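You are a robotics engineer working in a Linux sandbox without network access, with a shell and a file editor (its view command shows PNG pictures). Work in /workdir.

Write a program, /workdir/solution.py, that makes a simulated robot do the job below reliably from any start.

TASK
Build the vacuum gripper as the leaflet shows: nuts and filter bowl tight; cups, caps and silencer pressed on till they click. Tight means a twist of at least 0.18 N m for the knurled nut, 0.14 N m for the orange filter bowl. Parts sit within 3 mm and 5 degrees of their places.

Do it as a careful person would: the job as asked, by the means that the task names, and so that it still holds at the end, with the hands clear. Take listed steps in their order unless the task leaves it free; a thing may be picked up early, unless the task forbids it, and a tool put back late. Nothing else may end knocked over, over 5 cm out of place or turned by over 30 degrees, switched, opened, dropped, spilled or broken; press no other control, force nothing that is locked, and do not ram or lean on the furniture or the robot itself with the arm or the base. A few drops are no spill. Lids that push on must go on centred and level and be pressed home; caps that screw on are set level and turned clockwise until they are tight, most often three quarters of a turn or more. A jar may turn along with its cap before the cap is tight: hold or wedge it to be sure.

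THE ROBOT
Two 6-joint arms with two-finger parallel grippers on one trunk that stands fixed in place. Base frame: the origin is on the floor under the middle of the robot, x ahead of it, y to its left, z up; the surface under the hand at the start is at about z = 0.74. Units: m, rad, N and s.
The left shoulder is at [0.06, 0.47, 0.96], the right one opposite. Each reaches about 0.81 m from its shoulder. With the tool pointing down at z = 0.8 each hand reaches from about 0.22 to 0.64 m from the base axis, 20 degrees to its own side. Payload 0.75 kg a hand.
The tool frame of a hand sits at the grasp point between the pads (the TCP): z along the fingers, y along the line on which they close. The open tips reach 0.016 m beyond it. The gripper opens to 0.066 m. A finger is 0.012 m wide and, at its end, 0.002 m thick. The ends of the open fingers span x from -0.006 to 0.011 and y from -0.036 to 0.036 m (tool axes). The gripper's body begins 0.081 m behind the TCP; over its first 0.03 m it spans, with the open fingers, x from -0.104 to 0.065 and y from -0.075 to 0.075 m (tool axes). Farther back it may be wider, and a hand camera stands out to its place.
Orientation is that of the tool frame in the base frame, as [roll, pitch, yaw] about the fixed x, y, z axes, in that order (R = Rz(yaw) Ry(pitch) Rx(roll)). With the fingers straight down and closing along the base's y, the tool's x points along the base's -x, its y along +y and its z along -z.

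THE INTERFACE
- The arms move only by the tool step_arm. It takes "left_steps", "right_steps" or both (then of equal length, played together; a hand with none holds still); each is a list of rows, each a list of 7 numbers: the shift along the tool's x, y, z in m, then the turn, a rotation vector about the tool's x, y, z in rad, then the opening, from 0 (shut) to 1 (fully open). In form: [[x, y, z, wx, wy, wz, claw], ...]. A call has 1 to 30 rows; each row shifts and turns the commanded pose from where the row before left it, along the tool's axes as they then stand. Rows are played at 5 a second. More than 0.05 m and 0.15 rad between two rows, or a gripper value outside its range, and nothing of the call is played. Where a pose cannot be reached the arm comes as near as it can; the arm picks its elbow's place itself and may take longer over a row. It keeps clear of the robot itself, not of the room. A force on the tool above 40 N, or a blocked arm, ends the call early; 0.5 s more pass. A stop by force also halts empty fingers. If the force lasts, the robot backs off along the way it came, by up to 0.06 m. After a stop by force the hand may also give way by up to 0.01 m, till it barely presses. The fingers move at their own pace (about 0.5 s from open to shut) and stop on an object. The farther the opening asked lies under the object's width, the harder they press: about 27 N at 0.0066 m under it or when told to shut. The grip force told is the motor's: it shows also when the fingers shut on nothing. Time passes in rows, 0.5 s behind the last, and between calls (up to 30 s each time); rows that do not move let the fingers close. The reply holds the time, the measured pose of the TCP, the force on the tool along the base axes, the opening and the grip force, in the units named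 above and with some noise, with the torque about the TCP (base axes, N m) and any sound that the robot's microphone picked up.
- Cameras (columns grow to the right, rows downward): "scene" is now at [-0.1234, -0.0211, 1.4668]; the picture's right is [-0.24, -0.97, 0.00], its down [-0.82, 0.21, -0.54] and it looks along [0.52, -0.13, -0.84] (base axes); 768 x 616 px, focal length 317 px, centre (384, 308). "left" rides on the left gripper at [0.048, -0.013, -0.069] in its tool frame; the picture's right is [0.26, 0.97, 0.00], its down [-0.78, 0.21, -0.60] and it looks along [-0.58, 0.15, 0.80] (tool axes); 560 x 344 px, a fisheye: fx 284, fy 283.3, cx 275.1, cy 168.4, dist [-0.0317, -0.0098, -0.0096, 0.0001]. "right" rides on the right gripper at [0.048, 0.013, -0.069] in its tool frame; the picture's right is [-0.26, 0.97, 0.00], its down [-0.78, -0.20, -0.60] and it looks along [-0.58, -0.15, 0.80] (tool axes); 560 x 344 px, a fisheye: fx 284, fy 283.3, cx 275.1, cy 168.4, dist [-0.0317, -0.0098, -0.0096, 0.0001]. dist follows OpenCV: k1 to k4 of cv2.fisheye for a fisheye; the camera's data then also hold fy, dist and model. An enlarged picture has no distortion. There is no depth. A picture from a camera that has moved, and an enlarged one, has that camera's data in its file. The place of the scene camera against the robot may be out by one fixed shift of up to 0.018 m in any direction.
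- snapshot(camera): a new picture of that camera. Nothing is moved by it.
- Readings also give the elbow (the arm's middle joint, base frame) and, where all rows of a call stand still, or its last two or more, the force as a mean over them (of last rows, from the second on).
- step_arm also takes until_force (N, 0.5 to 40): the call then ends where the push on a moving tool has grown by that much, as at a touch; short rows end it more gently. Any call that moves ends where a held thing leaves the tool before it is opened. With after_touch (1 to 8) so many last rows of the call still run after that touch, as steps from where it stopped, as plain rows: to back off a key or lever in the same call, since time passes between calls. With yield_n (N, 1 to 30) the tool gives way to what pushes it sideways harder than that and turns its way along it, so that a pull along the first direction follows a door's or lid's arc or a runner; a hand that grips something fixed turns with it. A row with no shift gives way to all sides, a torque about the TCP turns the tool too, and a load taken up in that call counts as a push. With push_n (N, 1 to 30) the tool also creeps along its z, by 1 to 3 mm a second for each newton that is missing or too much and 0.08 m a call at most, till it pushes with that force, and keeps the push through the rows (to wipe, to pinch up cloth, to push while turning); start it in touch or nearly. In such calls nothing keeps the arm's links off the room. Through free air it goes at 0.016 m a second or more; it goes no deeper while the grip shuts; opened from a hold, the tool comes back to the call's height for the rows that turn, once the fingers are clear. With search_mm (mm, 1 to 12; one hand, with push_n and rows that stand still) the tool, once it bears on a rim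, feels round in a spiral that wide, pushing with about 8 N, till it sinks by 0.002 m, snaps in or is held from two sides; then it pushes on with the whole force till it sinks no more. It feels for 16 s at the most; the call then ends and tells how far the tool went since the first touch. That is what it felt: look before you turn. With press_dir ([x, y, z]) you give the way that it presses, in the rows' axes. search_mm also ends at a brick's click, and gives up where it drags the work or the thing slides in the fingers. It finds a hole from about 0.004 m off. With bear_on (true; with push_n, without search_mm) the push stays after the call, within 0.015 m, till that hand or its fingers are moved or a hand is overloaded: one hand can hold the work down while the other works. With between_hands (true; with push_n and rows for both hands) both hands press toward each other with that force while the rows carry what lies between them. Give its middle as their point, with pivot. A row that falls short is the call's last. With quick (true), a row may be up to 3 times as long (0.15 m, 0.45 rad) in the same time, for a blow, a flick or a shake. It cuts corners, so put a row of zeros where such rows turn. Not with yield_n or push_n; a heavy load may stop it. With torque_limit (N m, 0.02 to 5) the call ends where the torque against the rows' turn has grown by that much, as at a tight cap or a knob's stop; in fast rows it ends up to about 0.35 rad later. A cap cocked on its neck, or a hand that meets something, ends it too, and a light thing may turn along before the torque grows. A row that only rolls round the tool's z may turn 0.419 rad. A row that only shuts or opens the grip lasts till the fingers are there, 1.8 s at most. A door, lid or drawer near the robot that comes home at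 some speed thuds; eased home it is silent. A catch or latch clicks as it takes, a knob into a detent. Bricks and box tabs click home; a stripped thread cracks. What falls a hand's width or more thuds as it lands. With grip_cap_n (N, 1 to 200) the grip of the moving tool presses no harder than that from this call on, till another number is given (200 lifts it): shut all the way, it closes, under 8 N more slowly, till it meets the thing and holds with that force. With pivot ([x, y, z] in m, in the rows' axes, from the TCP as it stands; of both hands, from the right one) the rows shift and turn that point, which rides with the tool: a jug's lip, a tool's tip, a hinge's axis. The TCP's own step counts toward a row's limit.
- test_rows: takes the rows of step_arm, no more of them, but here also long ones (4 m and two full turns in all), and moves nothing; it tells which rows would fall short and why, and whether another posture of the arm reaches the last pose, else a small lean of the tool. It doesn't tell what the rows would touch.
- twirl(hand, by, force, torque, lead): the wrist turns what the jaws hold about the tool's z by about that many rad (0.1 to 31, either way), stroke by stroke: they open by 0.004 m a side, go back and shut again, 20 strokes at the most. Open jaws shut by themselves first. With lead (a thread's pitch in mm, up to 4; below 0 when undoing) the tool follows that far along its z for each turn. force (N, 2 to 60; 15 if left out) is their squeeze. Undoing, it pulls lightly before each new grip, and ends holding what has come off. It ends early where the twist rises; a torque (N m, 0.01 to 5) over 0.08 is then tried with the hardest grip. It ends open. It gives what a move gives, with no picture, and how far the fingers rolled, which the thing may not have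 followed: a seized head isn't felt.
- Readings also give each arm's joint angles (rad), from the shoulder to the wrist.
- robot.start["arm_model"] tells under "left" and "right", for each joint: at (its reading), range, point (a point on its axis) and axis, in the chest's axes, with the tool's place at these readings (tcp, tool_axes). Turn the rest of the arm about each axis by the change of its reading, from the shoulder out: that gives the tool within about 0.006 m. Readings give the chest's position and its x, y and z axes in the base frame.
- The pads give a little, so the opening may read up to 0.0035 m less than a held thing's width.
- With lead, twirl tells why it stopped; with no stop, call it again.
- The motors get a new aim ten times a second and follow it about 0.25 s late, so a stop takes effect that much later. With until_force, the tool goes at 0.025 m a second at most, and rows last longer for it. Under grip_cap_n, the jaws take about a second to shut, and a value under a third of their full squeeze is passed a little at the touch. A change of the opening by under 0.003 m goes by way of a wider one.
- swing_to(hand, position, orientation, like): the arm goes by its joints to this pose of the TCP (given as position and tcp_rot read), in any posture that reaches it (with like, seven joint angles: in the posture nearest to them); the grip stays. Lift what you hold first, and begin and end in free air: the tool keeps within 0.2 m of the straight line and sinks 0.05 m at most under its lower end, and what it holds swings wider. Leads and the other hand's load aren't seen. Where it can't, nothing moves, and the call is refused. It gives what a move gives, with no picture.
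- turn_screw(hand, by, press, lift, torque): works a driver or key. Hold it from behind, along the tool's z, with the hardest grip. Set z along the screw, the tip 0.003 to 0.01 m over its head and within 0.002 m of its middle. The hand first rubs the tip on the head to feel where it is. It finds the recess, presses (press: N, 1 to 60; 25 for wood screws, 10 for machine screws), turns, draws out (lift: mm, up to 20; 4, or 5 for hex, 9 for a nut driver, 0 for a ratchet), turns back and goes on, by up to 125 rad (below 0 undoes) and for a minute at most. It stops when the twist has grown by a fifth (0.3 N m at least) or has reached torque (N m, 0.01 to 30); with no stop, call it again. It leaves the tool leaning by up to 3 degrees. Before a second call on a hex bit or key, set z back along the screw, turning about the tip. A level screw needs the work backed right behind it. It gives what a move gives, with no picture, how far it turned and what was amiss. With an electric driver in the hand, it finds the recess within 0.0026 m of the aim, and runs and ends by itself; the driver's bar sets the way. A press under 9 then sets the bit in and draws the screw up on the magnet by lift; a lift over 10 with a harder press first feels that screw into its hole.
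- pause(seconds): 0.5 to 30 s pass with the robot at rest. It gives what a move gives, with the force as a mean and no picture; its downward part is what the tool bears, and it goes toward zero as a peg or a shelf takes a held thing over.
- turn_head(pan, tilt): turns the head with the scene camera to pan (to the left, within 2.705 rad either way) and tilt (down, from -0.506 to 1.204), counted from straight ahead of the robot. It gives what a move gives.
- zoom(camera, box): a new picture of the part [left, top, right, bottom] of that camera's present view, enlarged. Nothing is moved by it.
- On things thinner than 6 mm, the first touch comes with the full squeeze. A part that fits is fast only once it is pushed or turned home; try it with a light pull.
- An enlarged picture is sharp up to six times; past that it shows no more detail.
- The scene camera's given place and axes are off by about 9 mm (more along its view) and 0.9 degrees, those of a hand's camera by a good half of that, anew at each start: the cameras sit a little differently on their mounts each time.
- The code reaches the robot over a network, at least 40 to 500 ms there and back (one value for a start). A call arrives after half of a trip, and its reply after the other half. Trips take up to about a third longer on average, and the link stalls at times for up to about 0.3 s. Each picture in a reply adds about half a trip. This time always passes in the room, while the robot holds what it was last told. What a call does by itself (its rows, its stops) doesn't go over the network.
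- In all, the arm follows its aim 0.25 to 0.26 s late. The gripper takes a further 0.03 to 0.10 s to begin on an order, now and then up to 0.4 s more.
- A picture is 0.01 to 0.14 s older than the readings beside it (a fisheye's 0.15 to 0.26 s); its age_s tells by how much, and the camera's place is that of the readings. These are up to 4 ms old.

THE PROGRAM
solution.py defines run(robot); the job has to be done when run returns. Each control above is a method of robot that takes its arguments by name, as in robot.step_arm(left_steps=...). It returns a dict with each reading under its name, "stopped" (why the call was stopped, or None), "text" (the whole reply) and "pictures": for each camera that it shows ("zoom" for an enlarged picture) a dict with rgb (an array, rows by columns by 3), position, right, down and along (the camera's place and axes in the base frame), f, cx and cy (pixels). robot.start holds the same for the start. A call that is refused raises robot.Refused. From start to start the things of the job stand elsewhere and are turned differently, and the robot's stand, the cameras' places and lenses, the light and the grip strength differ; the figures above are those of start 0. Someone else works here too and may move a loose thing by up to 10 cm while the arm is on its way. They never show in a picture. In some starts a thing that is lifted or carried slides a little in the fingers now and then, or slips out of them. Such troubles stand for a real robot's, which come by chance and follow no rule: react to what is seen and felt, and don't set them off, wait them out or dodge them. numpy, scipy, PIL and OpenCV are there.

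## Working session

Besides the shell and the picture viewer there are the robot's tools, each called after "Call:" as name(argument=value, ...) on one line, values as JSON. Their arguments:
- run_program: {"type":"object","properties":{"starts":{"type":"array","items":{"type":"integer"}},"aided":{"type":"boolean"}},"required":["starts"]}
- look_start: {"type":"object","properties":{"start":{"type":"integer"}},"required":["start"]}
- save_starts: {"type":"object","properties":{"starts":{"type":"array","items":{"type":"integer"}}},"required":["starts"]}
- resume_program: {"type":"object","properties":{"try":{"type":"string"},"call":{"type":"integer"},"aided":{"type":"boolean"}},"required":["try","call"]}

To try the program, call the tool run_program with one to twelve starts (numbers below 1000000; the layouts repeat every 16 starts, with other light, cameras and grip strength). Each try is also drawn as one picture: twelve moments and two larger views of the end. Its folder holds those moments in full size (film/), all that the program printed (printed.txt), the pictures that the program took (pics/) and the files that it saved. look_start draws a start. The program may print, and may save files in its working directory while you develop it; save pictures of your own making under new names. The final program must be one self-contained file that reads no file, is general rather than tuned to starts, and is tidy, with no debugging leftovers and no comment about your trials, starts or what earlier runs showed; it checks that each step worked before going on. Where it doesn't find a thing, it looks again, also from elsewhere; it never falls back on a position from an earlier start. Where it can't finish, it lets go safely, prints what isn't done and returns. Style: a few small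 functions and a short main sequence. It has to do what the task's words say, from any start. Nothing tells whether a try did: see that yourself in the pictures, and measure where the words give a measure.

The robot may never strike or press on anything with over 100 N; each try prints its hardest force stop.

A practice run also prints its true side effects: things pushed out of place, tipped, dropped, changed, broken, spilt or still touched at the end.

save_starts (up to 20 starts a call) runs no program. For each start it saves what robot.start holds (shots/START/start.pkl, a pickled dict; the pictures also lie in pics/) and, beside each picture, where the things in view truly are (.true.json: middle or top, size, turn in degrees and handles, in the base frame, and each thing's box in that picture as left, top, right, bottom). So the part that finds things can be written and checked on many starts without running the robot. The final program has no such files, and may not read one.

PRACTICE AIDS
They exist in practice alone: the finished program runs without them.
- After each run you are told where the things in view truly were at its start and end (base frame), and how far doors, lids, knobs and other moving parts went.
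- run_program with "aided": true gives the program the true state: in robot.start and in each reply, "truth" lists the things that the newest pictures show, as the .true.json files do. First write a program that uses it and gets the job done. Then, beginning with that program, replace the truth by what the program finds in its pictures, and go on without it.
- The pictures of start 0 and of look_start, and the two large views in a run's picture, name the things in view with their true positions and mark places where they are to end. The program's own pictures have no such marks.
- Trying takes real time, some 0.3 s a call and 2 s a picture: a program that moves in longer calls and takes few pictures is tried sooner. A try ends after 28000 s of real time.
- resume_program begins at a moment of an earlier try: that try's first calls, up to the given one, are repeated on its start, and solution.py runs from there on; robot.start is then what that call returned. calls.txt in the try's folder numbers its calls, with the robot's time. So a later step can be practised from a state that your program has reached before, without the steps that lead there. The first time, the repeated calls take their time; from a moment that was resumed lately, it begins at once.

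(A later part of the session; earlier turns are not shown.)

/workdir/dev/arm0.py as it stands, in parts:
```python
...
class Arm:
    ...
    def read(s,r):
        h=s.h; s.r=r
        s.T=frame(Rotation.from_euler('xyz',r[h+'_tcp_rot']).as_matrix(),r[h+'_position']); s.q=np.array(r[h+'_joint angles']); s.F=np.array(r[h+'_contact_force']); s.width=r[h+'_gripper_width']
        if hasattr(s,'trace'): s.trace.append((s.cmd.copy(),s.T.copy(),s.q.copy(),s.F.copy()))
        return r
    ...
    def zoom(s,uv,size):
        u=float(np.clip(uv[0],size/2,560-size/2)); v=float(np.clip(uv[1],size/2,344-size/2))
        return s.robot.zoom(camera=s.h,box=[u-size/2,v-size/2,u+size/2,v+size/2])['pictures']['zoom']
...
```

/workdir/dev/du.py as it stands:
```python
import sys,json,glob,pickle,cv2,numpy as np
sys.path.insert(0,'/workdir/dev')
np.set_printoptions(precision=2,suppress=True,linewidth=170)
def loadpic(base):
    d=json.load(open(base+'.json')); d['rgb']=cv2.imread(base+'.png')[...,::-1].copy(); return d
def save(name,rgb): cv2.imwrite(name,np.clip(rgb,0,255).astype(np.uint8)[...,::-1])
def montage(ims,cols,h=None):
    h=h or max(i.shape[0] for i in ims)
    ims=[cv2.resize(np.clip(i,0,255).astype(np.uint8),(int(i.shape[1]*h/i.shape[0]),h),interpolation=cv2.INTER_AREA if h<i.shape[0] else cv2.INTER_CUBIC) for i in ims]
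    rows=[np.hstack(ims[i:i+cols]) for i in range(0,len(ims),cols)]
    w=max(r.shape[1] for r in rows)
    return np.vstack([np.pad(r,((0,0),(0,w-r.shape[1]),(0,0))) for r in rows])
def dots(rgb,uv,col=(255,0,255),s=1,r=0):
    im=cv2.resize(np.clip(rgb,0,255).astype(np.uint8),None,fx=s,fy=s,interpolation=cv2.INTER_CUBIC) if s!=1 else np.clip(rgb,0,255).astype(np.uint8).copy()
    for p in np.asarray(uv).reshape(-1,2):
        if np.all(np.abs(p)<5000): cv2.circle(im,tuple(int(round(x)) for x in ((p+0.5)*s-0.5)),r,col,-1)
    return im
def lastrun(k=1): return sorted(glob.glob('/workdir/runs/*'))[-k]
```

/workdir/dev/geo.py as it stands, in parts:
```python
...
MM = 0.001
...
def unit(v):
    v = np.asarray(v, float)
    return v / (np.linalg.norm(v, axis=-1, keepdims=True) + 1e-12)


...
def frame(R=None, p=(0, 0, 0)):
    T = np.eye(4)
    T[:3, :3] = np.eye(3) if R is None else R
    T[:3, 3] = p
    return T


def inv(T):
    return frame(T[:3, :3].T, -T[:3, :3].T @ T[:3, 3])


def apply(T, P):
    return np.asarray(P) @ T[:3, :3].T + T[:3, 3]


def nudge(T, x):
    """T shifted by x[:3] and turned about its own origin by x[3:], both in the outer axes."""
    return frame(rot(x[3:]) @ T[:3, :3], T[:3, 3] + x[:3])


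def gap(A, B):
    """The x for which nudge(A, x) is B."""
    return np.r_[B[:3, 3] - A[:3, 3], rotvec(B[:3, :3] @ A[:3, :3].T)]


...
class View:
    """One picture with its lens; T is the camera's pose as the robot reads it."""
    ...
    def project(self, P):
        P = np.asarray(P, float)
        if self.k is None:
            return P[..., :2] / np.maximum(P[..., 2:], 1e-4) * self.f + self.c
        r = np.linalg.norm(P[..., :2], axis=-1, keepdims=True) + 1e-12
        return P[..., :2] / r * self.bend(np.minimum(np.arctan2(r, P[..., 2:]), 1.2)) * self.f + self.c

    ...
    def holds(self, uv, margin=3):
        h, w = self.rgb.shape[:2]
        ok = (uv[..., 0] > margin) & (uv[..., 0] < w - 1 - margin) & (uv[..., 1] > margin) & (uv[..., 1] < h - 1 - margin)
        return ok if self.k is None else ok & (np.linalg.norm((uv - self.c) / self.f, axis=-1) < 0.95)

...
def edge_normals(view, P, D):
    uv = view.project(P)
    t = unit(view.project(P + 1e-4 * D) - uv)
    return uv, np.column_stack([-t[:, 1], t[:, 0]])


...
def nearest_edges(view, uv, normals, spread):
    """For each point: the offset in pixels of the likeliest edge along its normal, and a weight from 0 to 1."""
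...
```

View /workdir/start0/pics/000_scene.png

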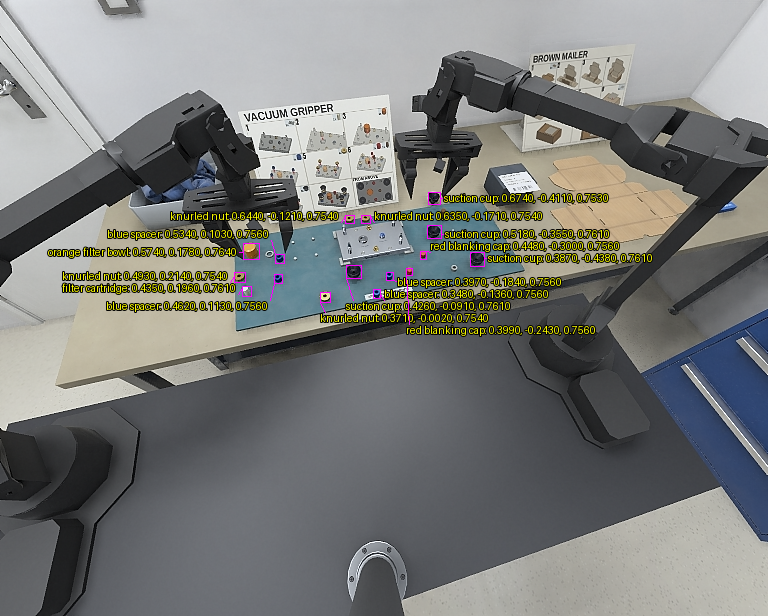

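```bash
cd /workdir; ls runs/002_start0/pics runs/004_start0/pics | head -60; python3 - <<'E'
import sys; sys.path.insert(0,'dev')
from du import *
D=pickle.load(open('runs/005_start13/D.pkl','rb'))
print(D.keys())
ims=[]
for h,w,f,z in D['fingers']:
    print(h,w,z['f'],z['cx'],z['cy'])
for i in (0,1,3,4,5,7): ims.append(D['fingers'][i][2]['rgb'])
save('/tmp/a.png',montage(ims,3))
E
```

```text
runs/002_start0/pics:
000_left.json
000_left.png
000_right.json
000_right.png
000_scene.json
000_scene.png
001_zoom.json
001_zoom.png
002_zoom.json
002_zoom.png
003_zoom.json
003_zoom.png
004_zoom.json
004_zoom.png
005_zoom.json
005_zoom.png
006_zoom.json
006_zoom.png
007_zoom.json
007_zoom.png
008_zoom.json
008_zoom.png

runs/004_start0/pics:
000_left.json
000_left.png
000_right.json
000_right.png
000_scene.json
000_scene.png
003_right.json
003_right.png
004_zoom.json
004_zoom.png
005_zoom.json
005_zoom.png
009_right.json
009_right.png
010_zoom.json
010_zoom.png
011_zoom.json
011_zoom.png
015_right.json
015_right.png
016_zoom.json
016_zoom.png
017_zoom.json
017_zoom.png
021_right.json
021_right.png
022_zoom.json
022_zoom.png
023_zoom.json
023_zoom.png
026_right.json
026_right.png
028_zoom.json
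028_zoom.png
029_zoom.json
dict_keys(['truth', 'model', 'scene', 'views', 'close', 'fingers', 'parts', 'trace'])
left 0.0659 713.7 280.1 305.7
left 0.04 713.7 280.1 305.7
left 0.0202 713.7 280.1 305.7
left 0.0 713.7 280.1 305.7
right 0.0659 713.7 280.1 305.7
right 0.04 713.7 280.1 305.7
right 0.0202 713.7 280.1 305.7
right 0.0 713.7 280.1 305.7
```

View /tmp/a.png

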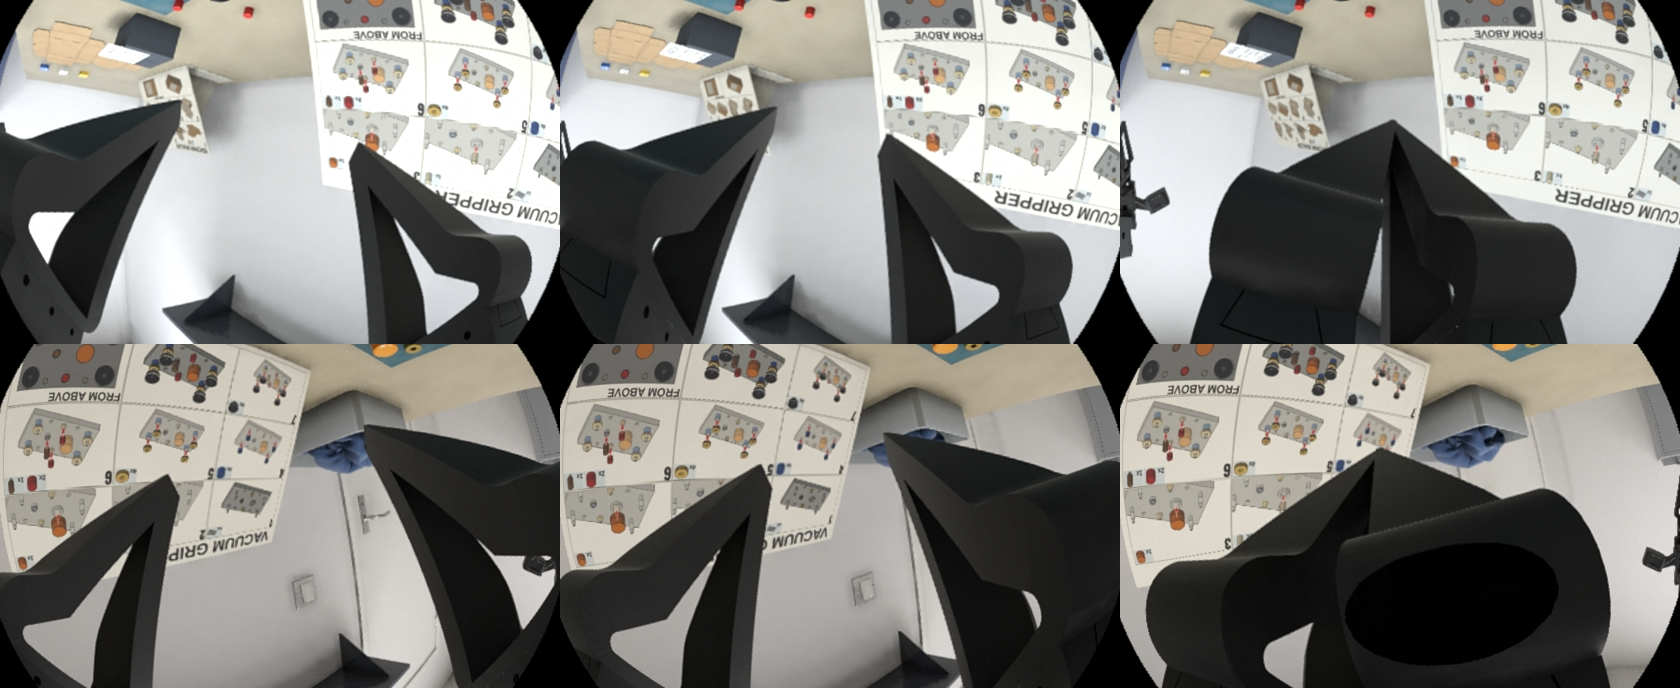

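```bash
cd /workdir; python3 - <<'E'
import sys; sys.path.insert(0,'dev')
from du import *
ims=[cv2.imread(f)[...,::-1] for f in sorted(glob.glob('runs/002_start0/pics/*zoom.png'))]
save('/tmp/a.png',montage(ims[:6],3,520))
D=pickle.load(open('runs/005_start13/D.pkl','rb'))
print(type(D['parts']),len(D['parts']),type(D['close']),len(D['close']))
p=D['parts'][0]; print(type(p), p.keys() if hasattr(p,'keys') else [type(x) for x in p])
E
```

```text
<class 'list'> 0 <class 'list'> 0Traceback (most recent call last):
  File "<stdin>", line 7, in <module>
IndexError: list index out of range
```

View /tmp/a.png

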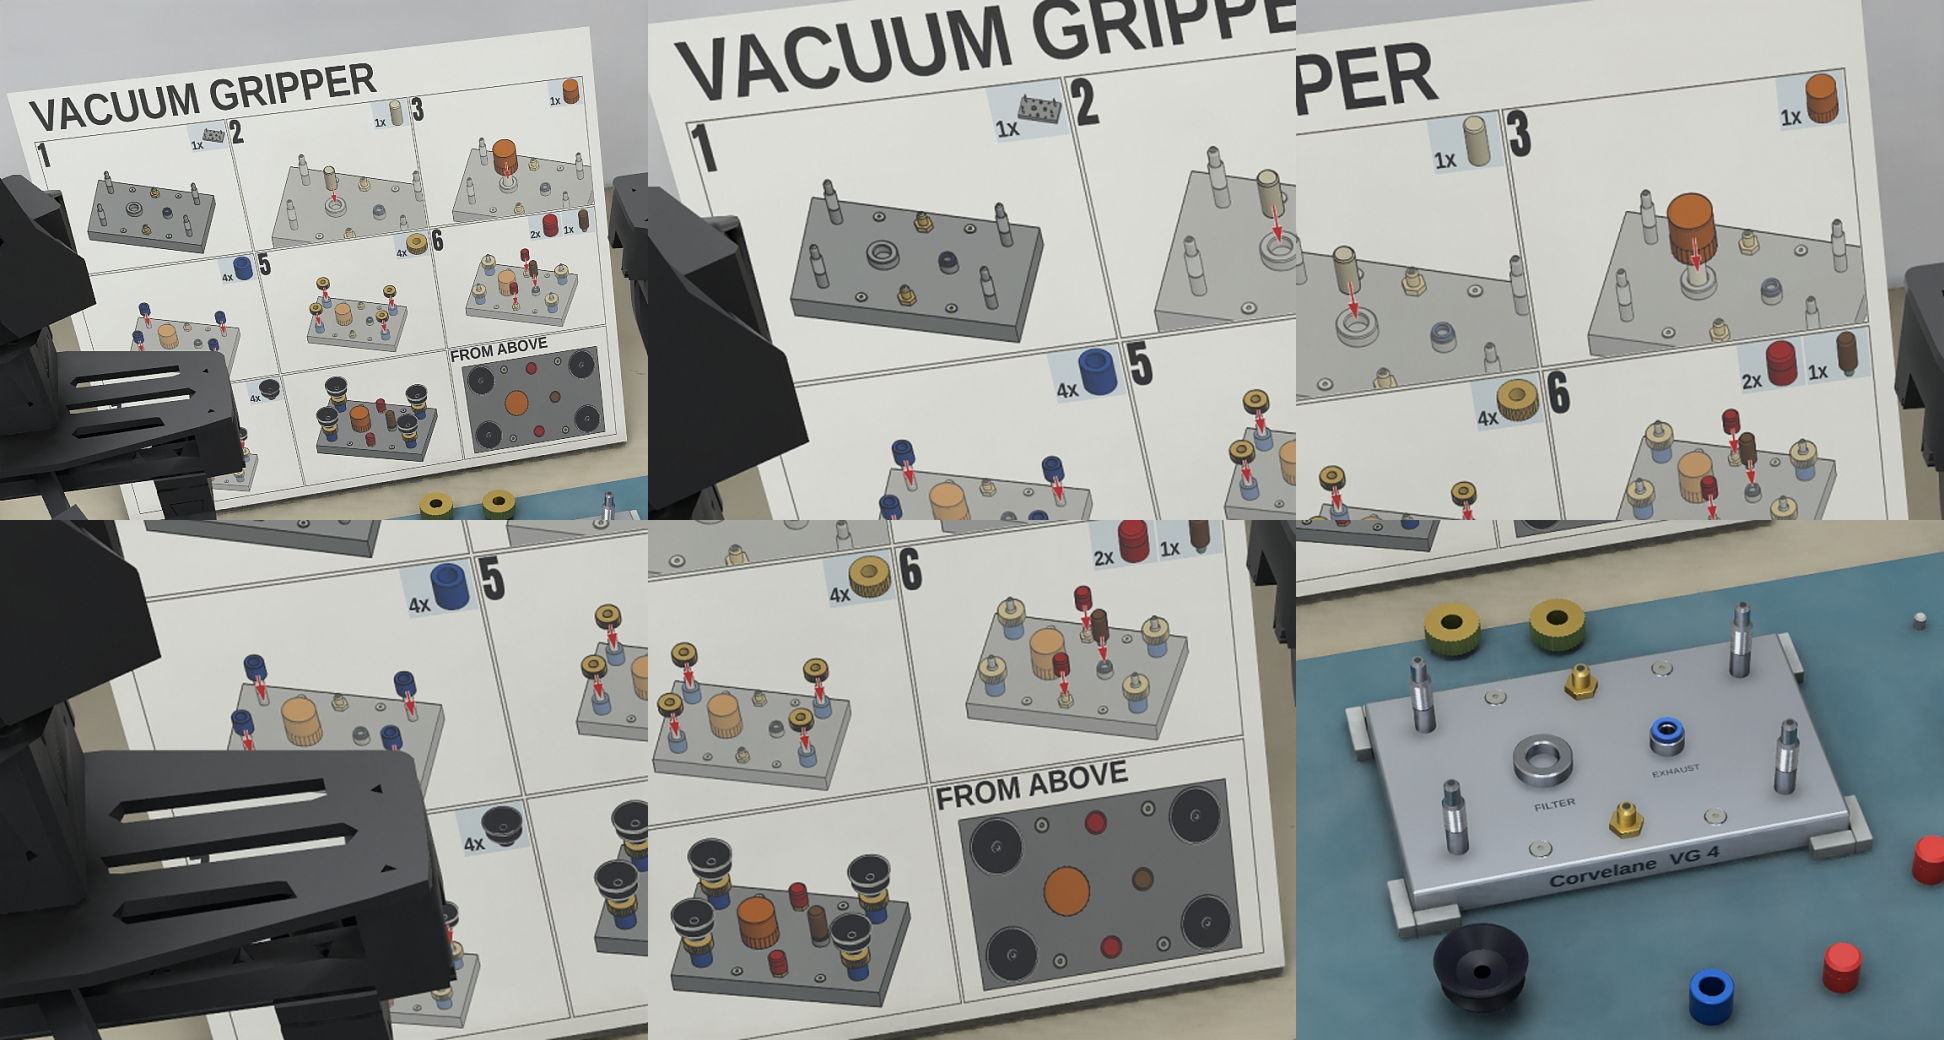

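```bash
cd /workdir; python3 - <<'E'
import sys; sys.path.insert(0,'dev')
from du import *
D=pickle.load(open('runs/005_start13/D.pkl','rb'))
ims=[(np.clip(D['fingers'][i][3]['rgb']/255.,0,1)**0.5*255) for i in (1,2,3,4,5,6)]
save('/tmp/a.png',montage(ims,3))
E
```

```text
(no output)
```

View /tmp/a.png

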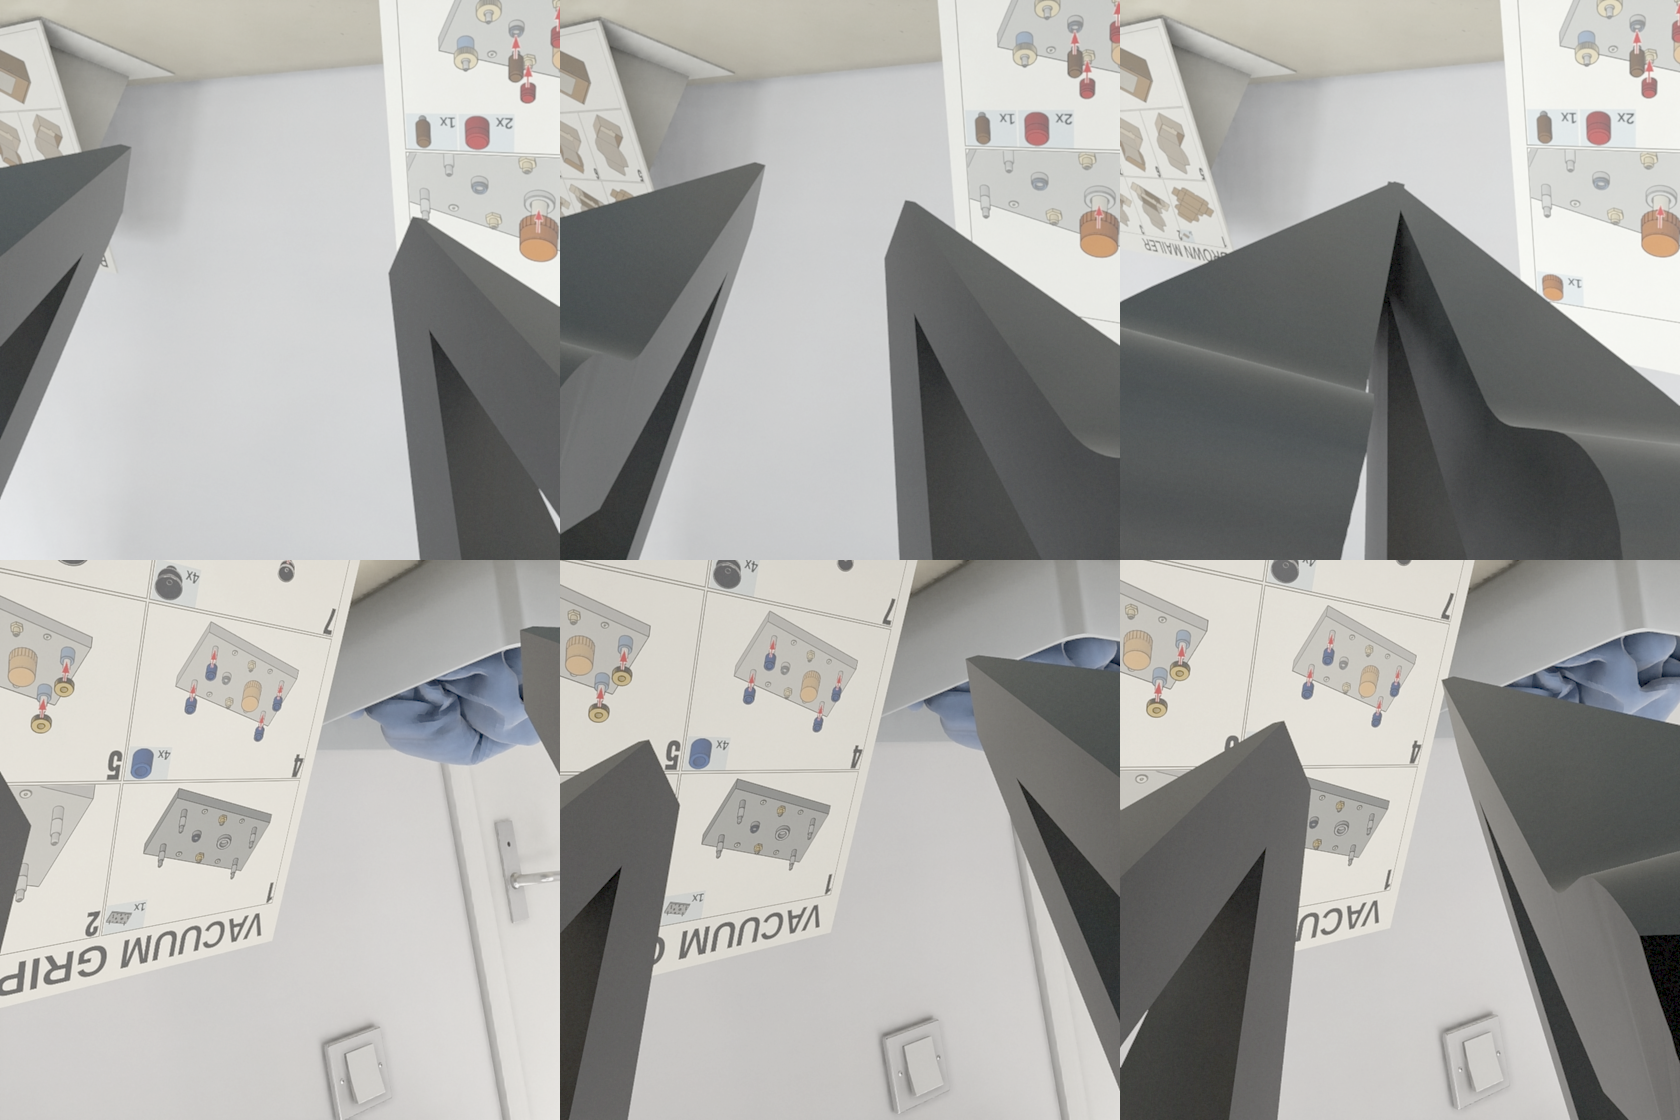

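```bash
cd /workdir; cat > dev/ba_finger.py <<'E'
import sys; sys.path.insert(0,'/workdir/dev')
from du import *
from fit import *
from scipy.optimize import least_squares
D=pickle.load(open('/workdir/runs/005_start13/D.pkl','rb'))
def nominal(h):
    s=-1 if h=='left' else 1
    R=np.array([[-0.26*s,0.97,0],[-0.78,-0.205*s,-0.60],[-0.58,-0.15*s,0.80]]).T
    return frame(Rotation.from_matrix(R).as_matrix(),[0.048,0.013*s,-0.069])
st=pickle.load(open('/workdir/shots/13/start.pkl','rb'))
M={}
for h in ('left','right'):
    T=frame(Rotation.from_euler('xyz',st[h+'_tcp_rot']).as_matrix(),st[h+'_position']); M[h]=inv(T)@View(st['pictures'][h]).T
    print(h,M[h][:3,3]*1000,gap(nominal(h),M[h])*1000)
obs={1:[(130,147),(124,211),(413,217),(389,273),(82,256),(429,331)],2:[(204,165),(190,229),(346,201),(325,258),(164,276),(355,316)],5:[(89,180),(119,245),(407,97),(420,165),(60,307),(457,219)],6:[(163,161),(190,228),(322,119),None,(146,287),(359,239)]}
def res(x):
    r=[]
    for i,o in obs.items():
        h,w,f,z=D['fingers'][i]; C=nudge(M[h],x[:6] if h=='left' else x[6:12]); v=View(z)
        a,b,xw,zw,dw=x[12:]
        pts=[(a,-1,16),(-b,-1,16),(a,1,16),(-b,1,16),(xw,-1,zw),(xw,1,zw)]
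        for p,uv in zip(pts,o):
            if uv: r+=list(v.project(apply(inv(C),np.array([p[0],p[1]*(w*500+dw),p[2]])*MM))-uv)
    return np.r_[r,x[:3]/.005,x[3:6]/.008,x[6:9]/.005,x[9:12]/.008,(a-b)*30]
s=least_squares(res,np.r_[np.zeros(12),6,6,0,0,0]); print(s.x[:12]*1000,s.x[12:],s.fun)
pickle.dump((M,s.x),open('/tmp/fx.pkl','wb'))
E
python3 dev/ba_finger.py
```

```text
left [ 46.63 -11.92 -70.78] [-1.37  1.08 -1.78  0.76  2.    1.12]
right [ 47.84  12.34 -68.99] [-0.16 -0.66  0.01  0.08  1.13 -0.29]
[  2.83   4.68  -6.    34.94  11.63  13.99  -6.97  -1.57   0.63 -32.93 -14.46  -4.26] [ 5.07  5.07  2.62 -8.76  0.7 ] [ 0.07  1.23 -2.35  0.02 -0.49 -0.55  0.6  -0.07  0.93  0.05  1.14  2.27 -3.97  0.13 -2.1  -2.67  1.36 -0.29  2.67  0.62  5.62 -0.67 -4.3  -0.4   1.22 -0.61  1.24 -1.44
 -0.11 -0.13 -1.77  4.85 -2.09  2.98 -0.64 -3.8  -0.3  -0.5  -1.37 -1.36  5.85 -1.54  2.08  1.53 -3.18  0.12  0.57  0.94 -1.2   4.37  1.45  1.75 -1.39 -0.31  0.13 -4.12
 -1.81 -0.53  0.  ]
```

```bash
cd /workdir; cat >> dev/ba_finger.py <<'E'
def res(x):
    r=[]
    for i,o in obs.items():
        h,w,f,z=D['fingers'][i]; C=nudge(M[h],x[:6] if h=='left' else x[6:12]); v=View(z)
        pts=x[12:].reshape(6,3)
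        for p,uv,s in zip(pts,o,(-1,-1,1,1,-1,1)):
            if uv: r+=list(v.project(apply(inv(C),(p+[0,s*w*500,0])*MM))-uv)
    p=x[12:].reshape(6,3)
    return np.r_[r,x[:3]/.005,x[3:6]/.008,x[6:9]/.005,x[9:12]/.008,p[:4,0].mean()*10,p[:4,1].mean()*10,(p[:4,2].mean()-16)*10]
s=least_squares(res,np.r_[np.zeros(12),6,0,16,-6,0,16,6,0,16,-6,0,16,0,0,0,0,0,0]); print(s.x[:12]*1000,s.x[12:].reshape(6,3),s.fun)
E
python3 dev/ba_finger.py | tail -9; python3 - <<'E'
import sys; sys.path.insert(0,'/workdir/dev')
from du import *
D=pickle.load(open('/workdir/runs/005_start13/D.pkl','rb'))
for h,w,f,z in D['fingers']: print(h,w,f['position'],z['position'],z['along'],f['f'],f['cx'],f['cy'],z.get('age_s'))
E
```

```text
 -1.81 -0.53  0.  ]
[ 1.4   0.47 -1.94 -0.68  4.68 -9.65 -9.64  1.27  4.46  0.65 -6.15  6.13] [[ 4.57 -0.17 16.54]
 [-4.83  0.17 15.46]
 [ 5.01 -0.12 15.68]
 [-4.73  0.12 16.32]
 [-1.34 -1.91 -2.01]
 [-0.86  1.38 -2.73]] [ 0.28  0.92 -2.24  1.32 -0.19  0.73  0.58 -1.88 -0.41 -0.29 -0.13  1.68 -1.    0.92  1.35 -0.48  0.16  0.23  1.46 -1.63  1.31 -1.75 -1.01  0.11 -0.17 -0.87  0.24 -0.53
 -0.86 -0.11 -0.17  3.34  0.9   0.62  0.1  -2.   -0.04 -0.92  0.24 -0.55  0.54 -0.61 -0.82  1.41  0.09  0.35  0.28  0.09 -0.39 -0.08  0.58 -1.21 -1.93  0.25  0.89  0.08
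 -0.77  0.77  0.03 -0.01 -0.01]
left 0.0659 [0.43 0.05 0.98] [0.43 0.05 0.98] [ 0.79 -0.62  0.01] 284.0 275.1 168.4 0.196
left 0.04 [0.43 0.05 0.98] [0.43 0.05 0.98] [ 0.79 -0.62  0.01] 284.0 275.1 168.4 0.204
left 0.0202 [0.43 0.05 0.98] [0.43 0.05 0.98] [ 0.79 -0.62  0.01] 284.0 275.1 168.4 0.201
left 0.0 [0.43 0.05 0.98] [0.43 0.05 0.98] [ 0.78 -0.62  0.01] 284.0 275.1 168.4 0.222
right 0.0659 [ 0.43 -0.06  0.97] [ 0.43 -0.06  0.97] [ 0.79  0.62 -0.01] 284.0 275.1 168.4 0.193
right 0.04 [ 0.43 -0.06  0.97] [ 0.43 -0.06  0.97] [0.79 0.62 0.  ] 284.0 275.1 168.4 0.18
right 0.0202 [ 0.43 -0.06  0.97] [ 0.43 -0.06  0.97] [0.79 0.62 0.01] 284.0 275.1 168.4 0.211
right 0.0 [ 0.43 -0.06  0.97] [ 0.43 -0.06  0.97] [0.79 0.62 0.01] 284.0 275.1 168.4 0.188
```

```bash
cd /workdir; cat > dev/ba_finger2.py <<'E'
import sys; sys.path.insert(0,'/workdir/dev')
from du import *
from fit import *
D=pickle.load(open('/workdir/runs/005_start13/D.pkl','rb'))
M,_=pickle.load(open('/tmp/fx.pkl','rb'))
# per finger: far(x,y at z=-15), B(3), A(3), outer tip(3), outer(x,y at z=-5), W(3), w1(x at z=-20), w2(x at z=-20)
def lines(g,s,w):
    far=[g[0],g[1],-15]; B=g[2:5]; A=g[5:8]; A2=g[8:11]; O=[g[11],g[12],-5]; W=g[13:16]; w1=[g[16],g[14],-20]; w2=[g[17],g[14],-20]
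    L=np.array([(far,B),(B,A),(A,A2),(A2,O),(W,w1),(W,w2)],float)
    L[...,1]=s*(L[...,1]+w*500); return L*MM
g0=np.array([-16,0,-4.8,0,15.5,4.6,0,16.5,4.6,1.5,16.5,13,12,-1.3,0,-2,-10,5.]); g1=g0.copy(); g1[4],g1[7],g1[10]=16.3,15.7,15.7
x=np.r_[np.array([1.4,.47,-1.94,-.68,4.68,-9.65,-9.64,1.27,4.46,.65,-6.15,6.13])/1000,g0,g1]
N=[40,25,3,40,25,25]
def pts(x,h,w):
    C=inv(nudge(M[h],x[:6] if h=='left' else x[6:12])); P=[];T=[]
    for s,g in ((-1,x[12:30]),(1,x[30:])):
        for (a,b),n in zip(lines(g,s,w),N):
            P.append(a+(np.arange(n)[:,None]+.5)/n*(b-a)); T.append(np.tile(unit(b-a),(n,1)))
    return apply(C,np.vstack(P)),np.vstack(T)@C[:3,:3].T
items=[]
for i,(h,w,f,z) in enumerate(D['fingers']):
    if w>0.01:
        for p in (f,z):
            p=dict(p); p['rgb']=(p['rgb']/255.)**.6*255; items.append((h,w,View(p)))
sig=np.r_[([.005]*3+[.008]*3)*2,[5]*36]; x0=np.r_[np.zeros(12),g0,g1]
for spread in [30,30,20,20,10,10,6,6,4,3,2,2,1.5,1.5,1.5]:
    J=[];r=[];W=[]
    for h,w,v in items:
        P,T=pts(x,h,w); uv,n=edge_normals(v,P,T); use=v.holds(uv,5); sp=spread if v.k is None else max(1,spread/2.5)
        off,sure=nearest_edges(v,uv[use],n[use],sp)
        J.append(np.column_stack([((v.project(pts(x+e*sig*1e-3,h,w)[0])-uv)*n).sum(1)[use]*1e3 for e in np.eye(len(x))])); r.append(off); W.append(sure/(1+(off/sp)**2)**2/sp**2)
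    J=np.vstack(J);r=np.concatenate(r);W=np.concatenate(W)
    G=np.zeros((3,len(x))); G[0,[14,17,32,35]]=.25; G[1,[15,18]]=.25; G[1,[33,36]]=-.25; G[2,[16,19,34,37]]=.25
    J=np.vstack([J,G*sig]); r=np.r_[r,np.array([0,0,16])-G@x]; W=np.r_[W,[1e4]*3]
    x=x+sig*np.linalg.solve(J.T@(J*W[:,None])+np.eye(len(x)),J.T@(W*r)+(x0-x)/sig)
    print(spread,np.median(np.abs(r)))
print(x[:12]*1000);print(x[12:30]);print(x[30:])
save('/tmp/a.png',montage([dots(v.rgb,v.project(pts(x,h,w)[0]),(255,0,0),r=1) for h,w,v in items if v.k is None],3))
E
python3 dev/ba_finger2.py
```

```text
30 4.402738988399506
30 1.3512900918722153
20 0.8710686713457108
20 0.7371905371546745
10 0.6847345158457756
10 0.5461401976644993
6 0.5149876666255295
6 0.48965942580252886
4 0.44992591440677643
3 0.4081356041133404
2 0.39043305441737175
2 0.3714393153786659
1.5 0.3625350147485733
1.5 0.3401527553796768
1.5 0.3334941118955612
[ 2.87  0.7  -1.18 -1.24  0.81 -6.41 -8.3   1.26  4.29 -0.24 -2.33  1.71]
[-14.18   2.89  -3.56  -0.28  15.98   6.31  -0.15  16.1    5.93   1.45  17.11  10.36  11.61  -9.37   2.16   6.05 -13.66   7.71]
[-13.77   2.6   -3.4   -0.19  15.94   0.66  -0.24  15.99   6.74  -0.08  16.37   9.81  13.25  -8.72   1.77   7.87 -12.61   8.15]
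```

View /tmp/a.png

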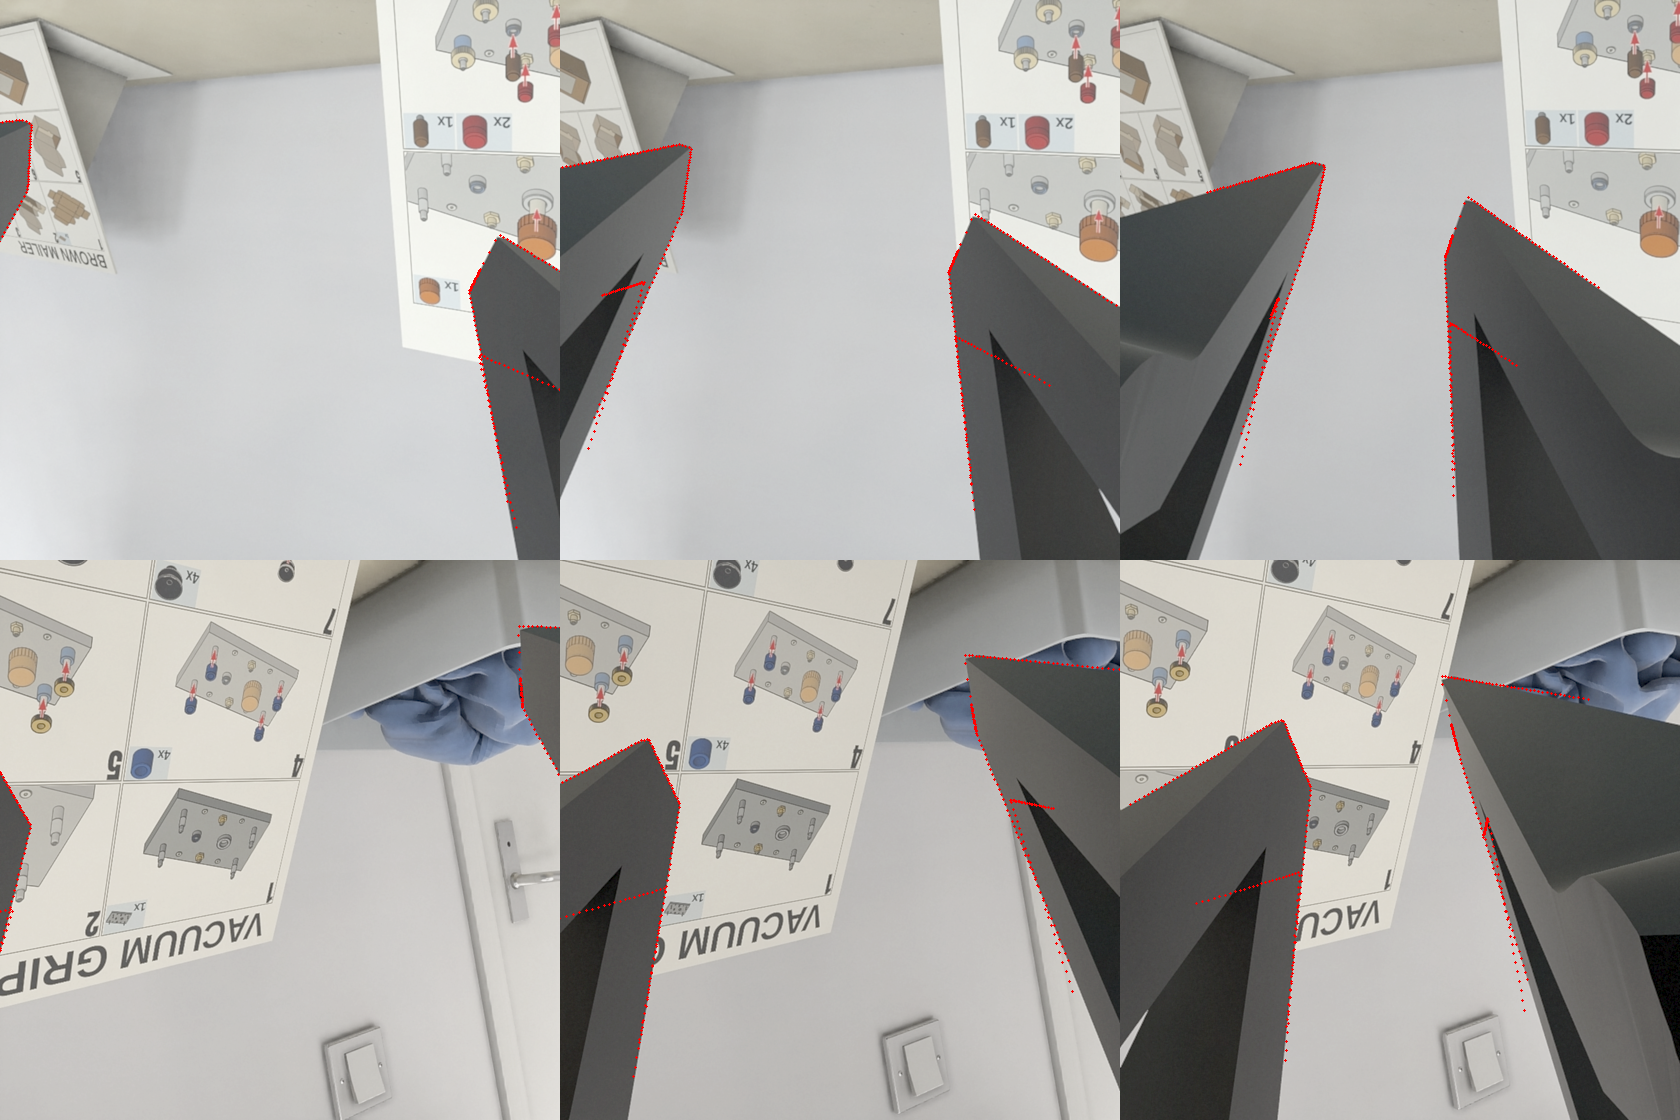

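```bash
cd /workdir; python3 - <<'E'
s=open('dev/ba_finger2.py').read()
s=s.replace("L=np.array([(far,B),(B,A),(A,A2),(A2,O),(W,w1),(W,w2)],float)","L=np.array([(far,B),(B,A),(A,A2),(A2,O)],float)")
s=s.replace("g0=np.array([-16,0,-4.8,0,15.5,4.6,0,16.5,4.6,1.5,16.5,13,12,-1.3,0,-2,-10,5.]); g1=g0.copy(); g1[4],g1[7],g1[10]=16.3,15.7,15.7","g0=np.array([-15,2.7,-4.8,-.2,16,4.8,-.2,16,4.8,1.3,16,10,12,-1.3,0,-2,-10,5.]); g1=g0.copy()")
s=s.replace("(1,x[30:])","(1,x[12:30])").replace("[30,30,20,20,10,10,6,6,4,3,2,2,1.5,1.5,1.5]","[12,12,10,10,6,6,4,3,2,2,1.5,1.5,1.5]")
s=s.replace("G[0,[14,17,32,35]]=.25; G[1,[15,18]]=.25; G[1,[33,36]]=-.25; G[2,[16,19,34,37]]=.25","G[0,[14,17]]=.5; G[1,[17,20]]=[1,-1]; G[2,[16,19]]=.5")
s=s.replace("N=[40,25,3,40,25,25]","N=[40,25,4,40]").replace("[5]*36","[3,3,1,1,1,1,1,1,1,1,1,3,3,1,1,1,1,1]*2")
open('dev/ba_finger2.py','w').write(s)
E
python3 dev/ba_finger2.py
```

```text
12 0.843907043337822
12 0.4267088510096073
10 0.3469911962747574
10 0.31877395510673523
6 0.3095368295907974
6 0.29361140727996826
4 0.2872689217329025
3 0.2733220309019089
2 0.2568635642528534
2 0.25031234323978424
1.5 0.23814135789871216
1.5 0.2361634075641632
1.5 0.23021763563156128
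[ 1.17  1.06 -1.47  1.89  4.33 -4.71 -9.6   2.04  4.79  8.05 -5.81  6.05]
[-15.54   2.79  -4.84  -0.28  15.8    4.84  -0.13  16.2    4.84   1.4   16.29   9.09  11.08  -1.3    0.    -2.   -10.     5.  ]
[-15.    2.7  -4.8  -0.2  16.    4.8  -0.2  16.    4.8   1.3  16.   10.   12.   -1.3   0.   -2.  -10.    5. ]
```

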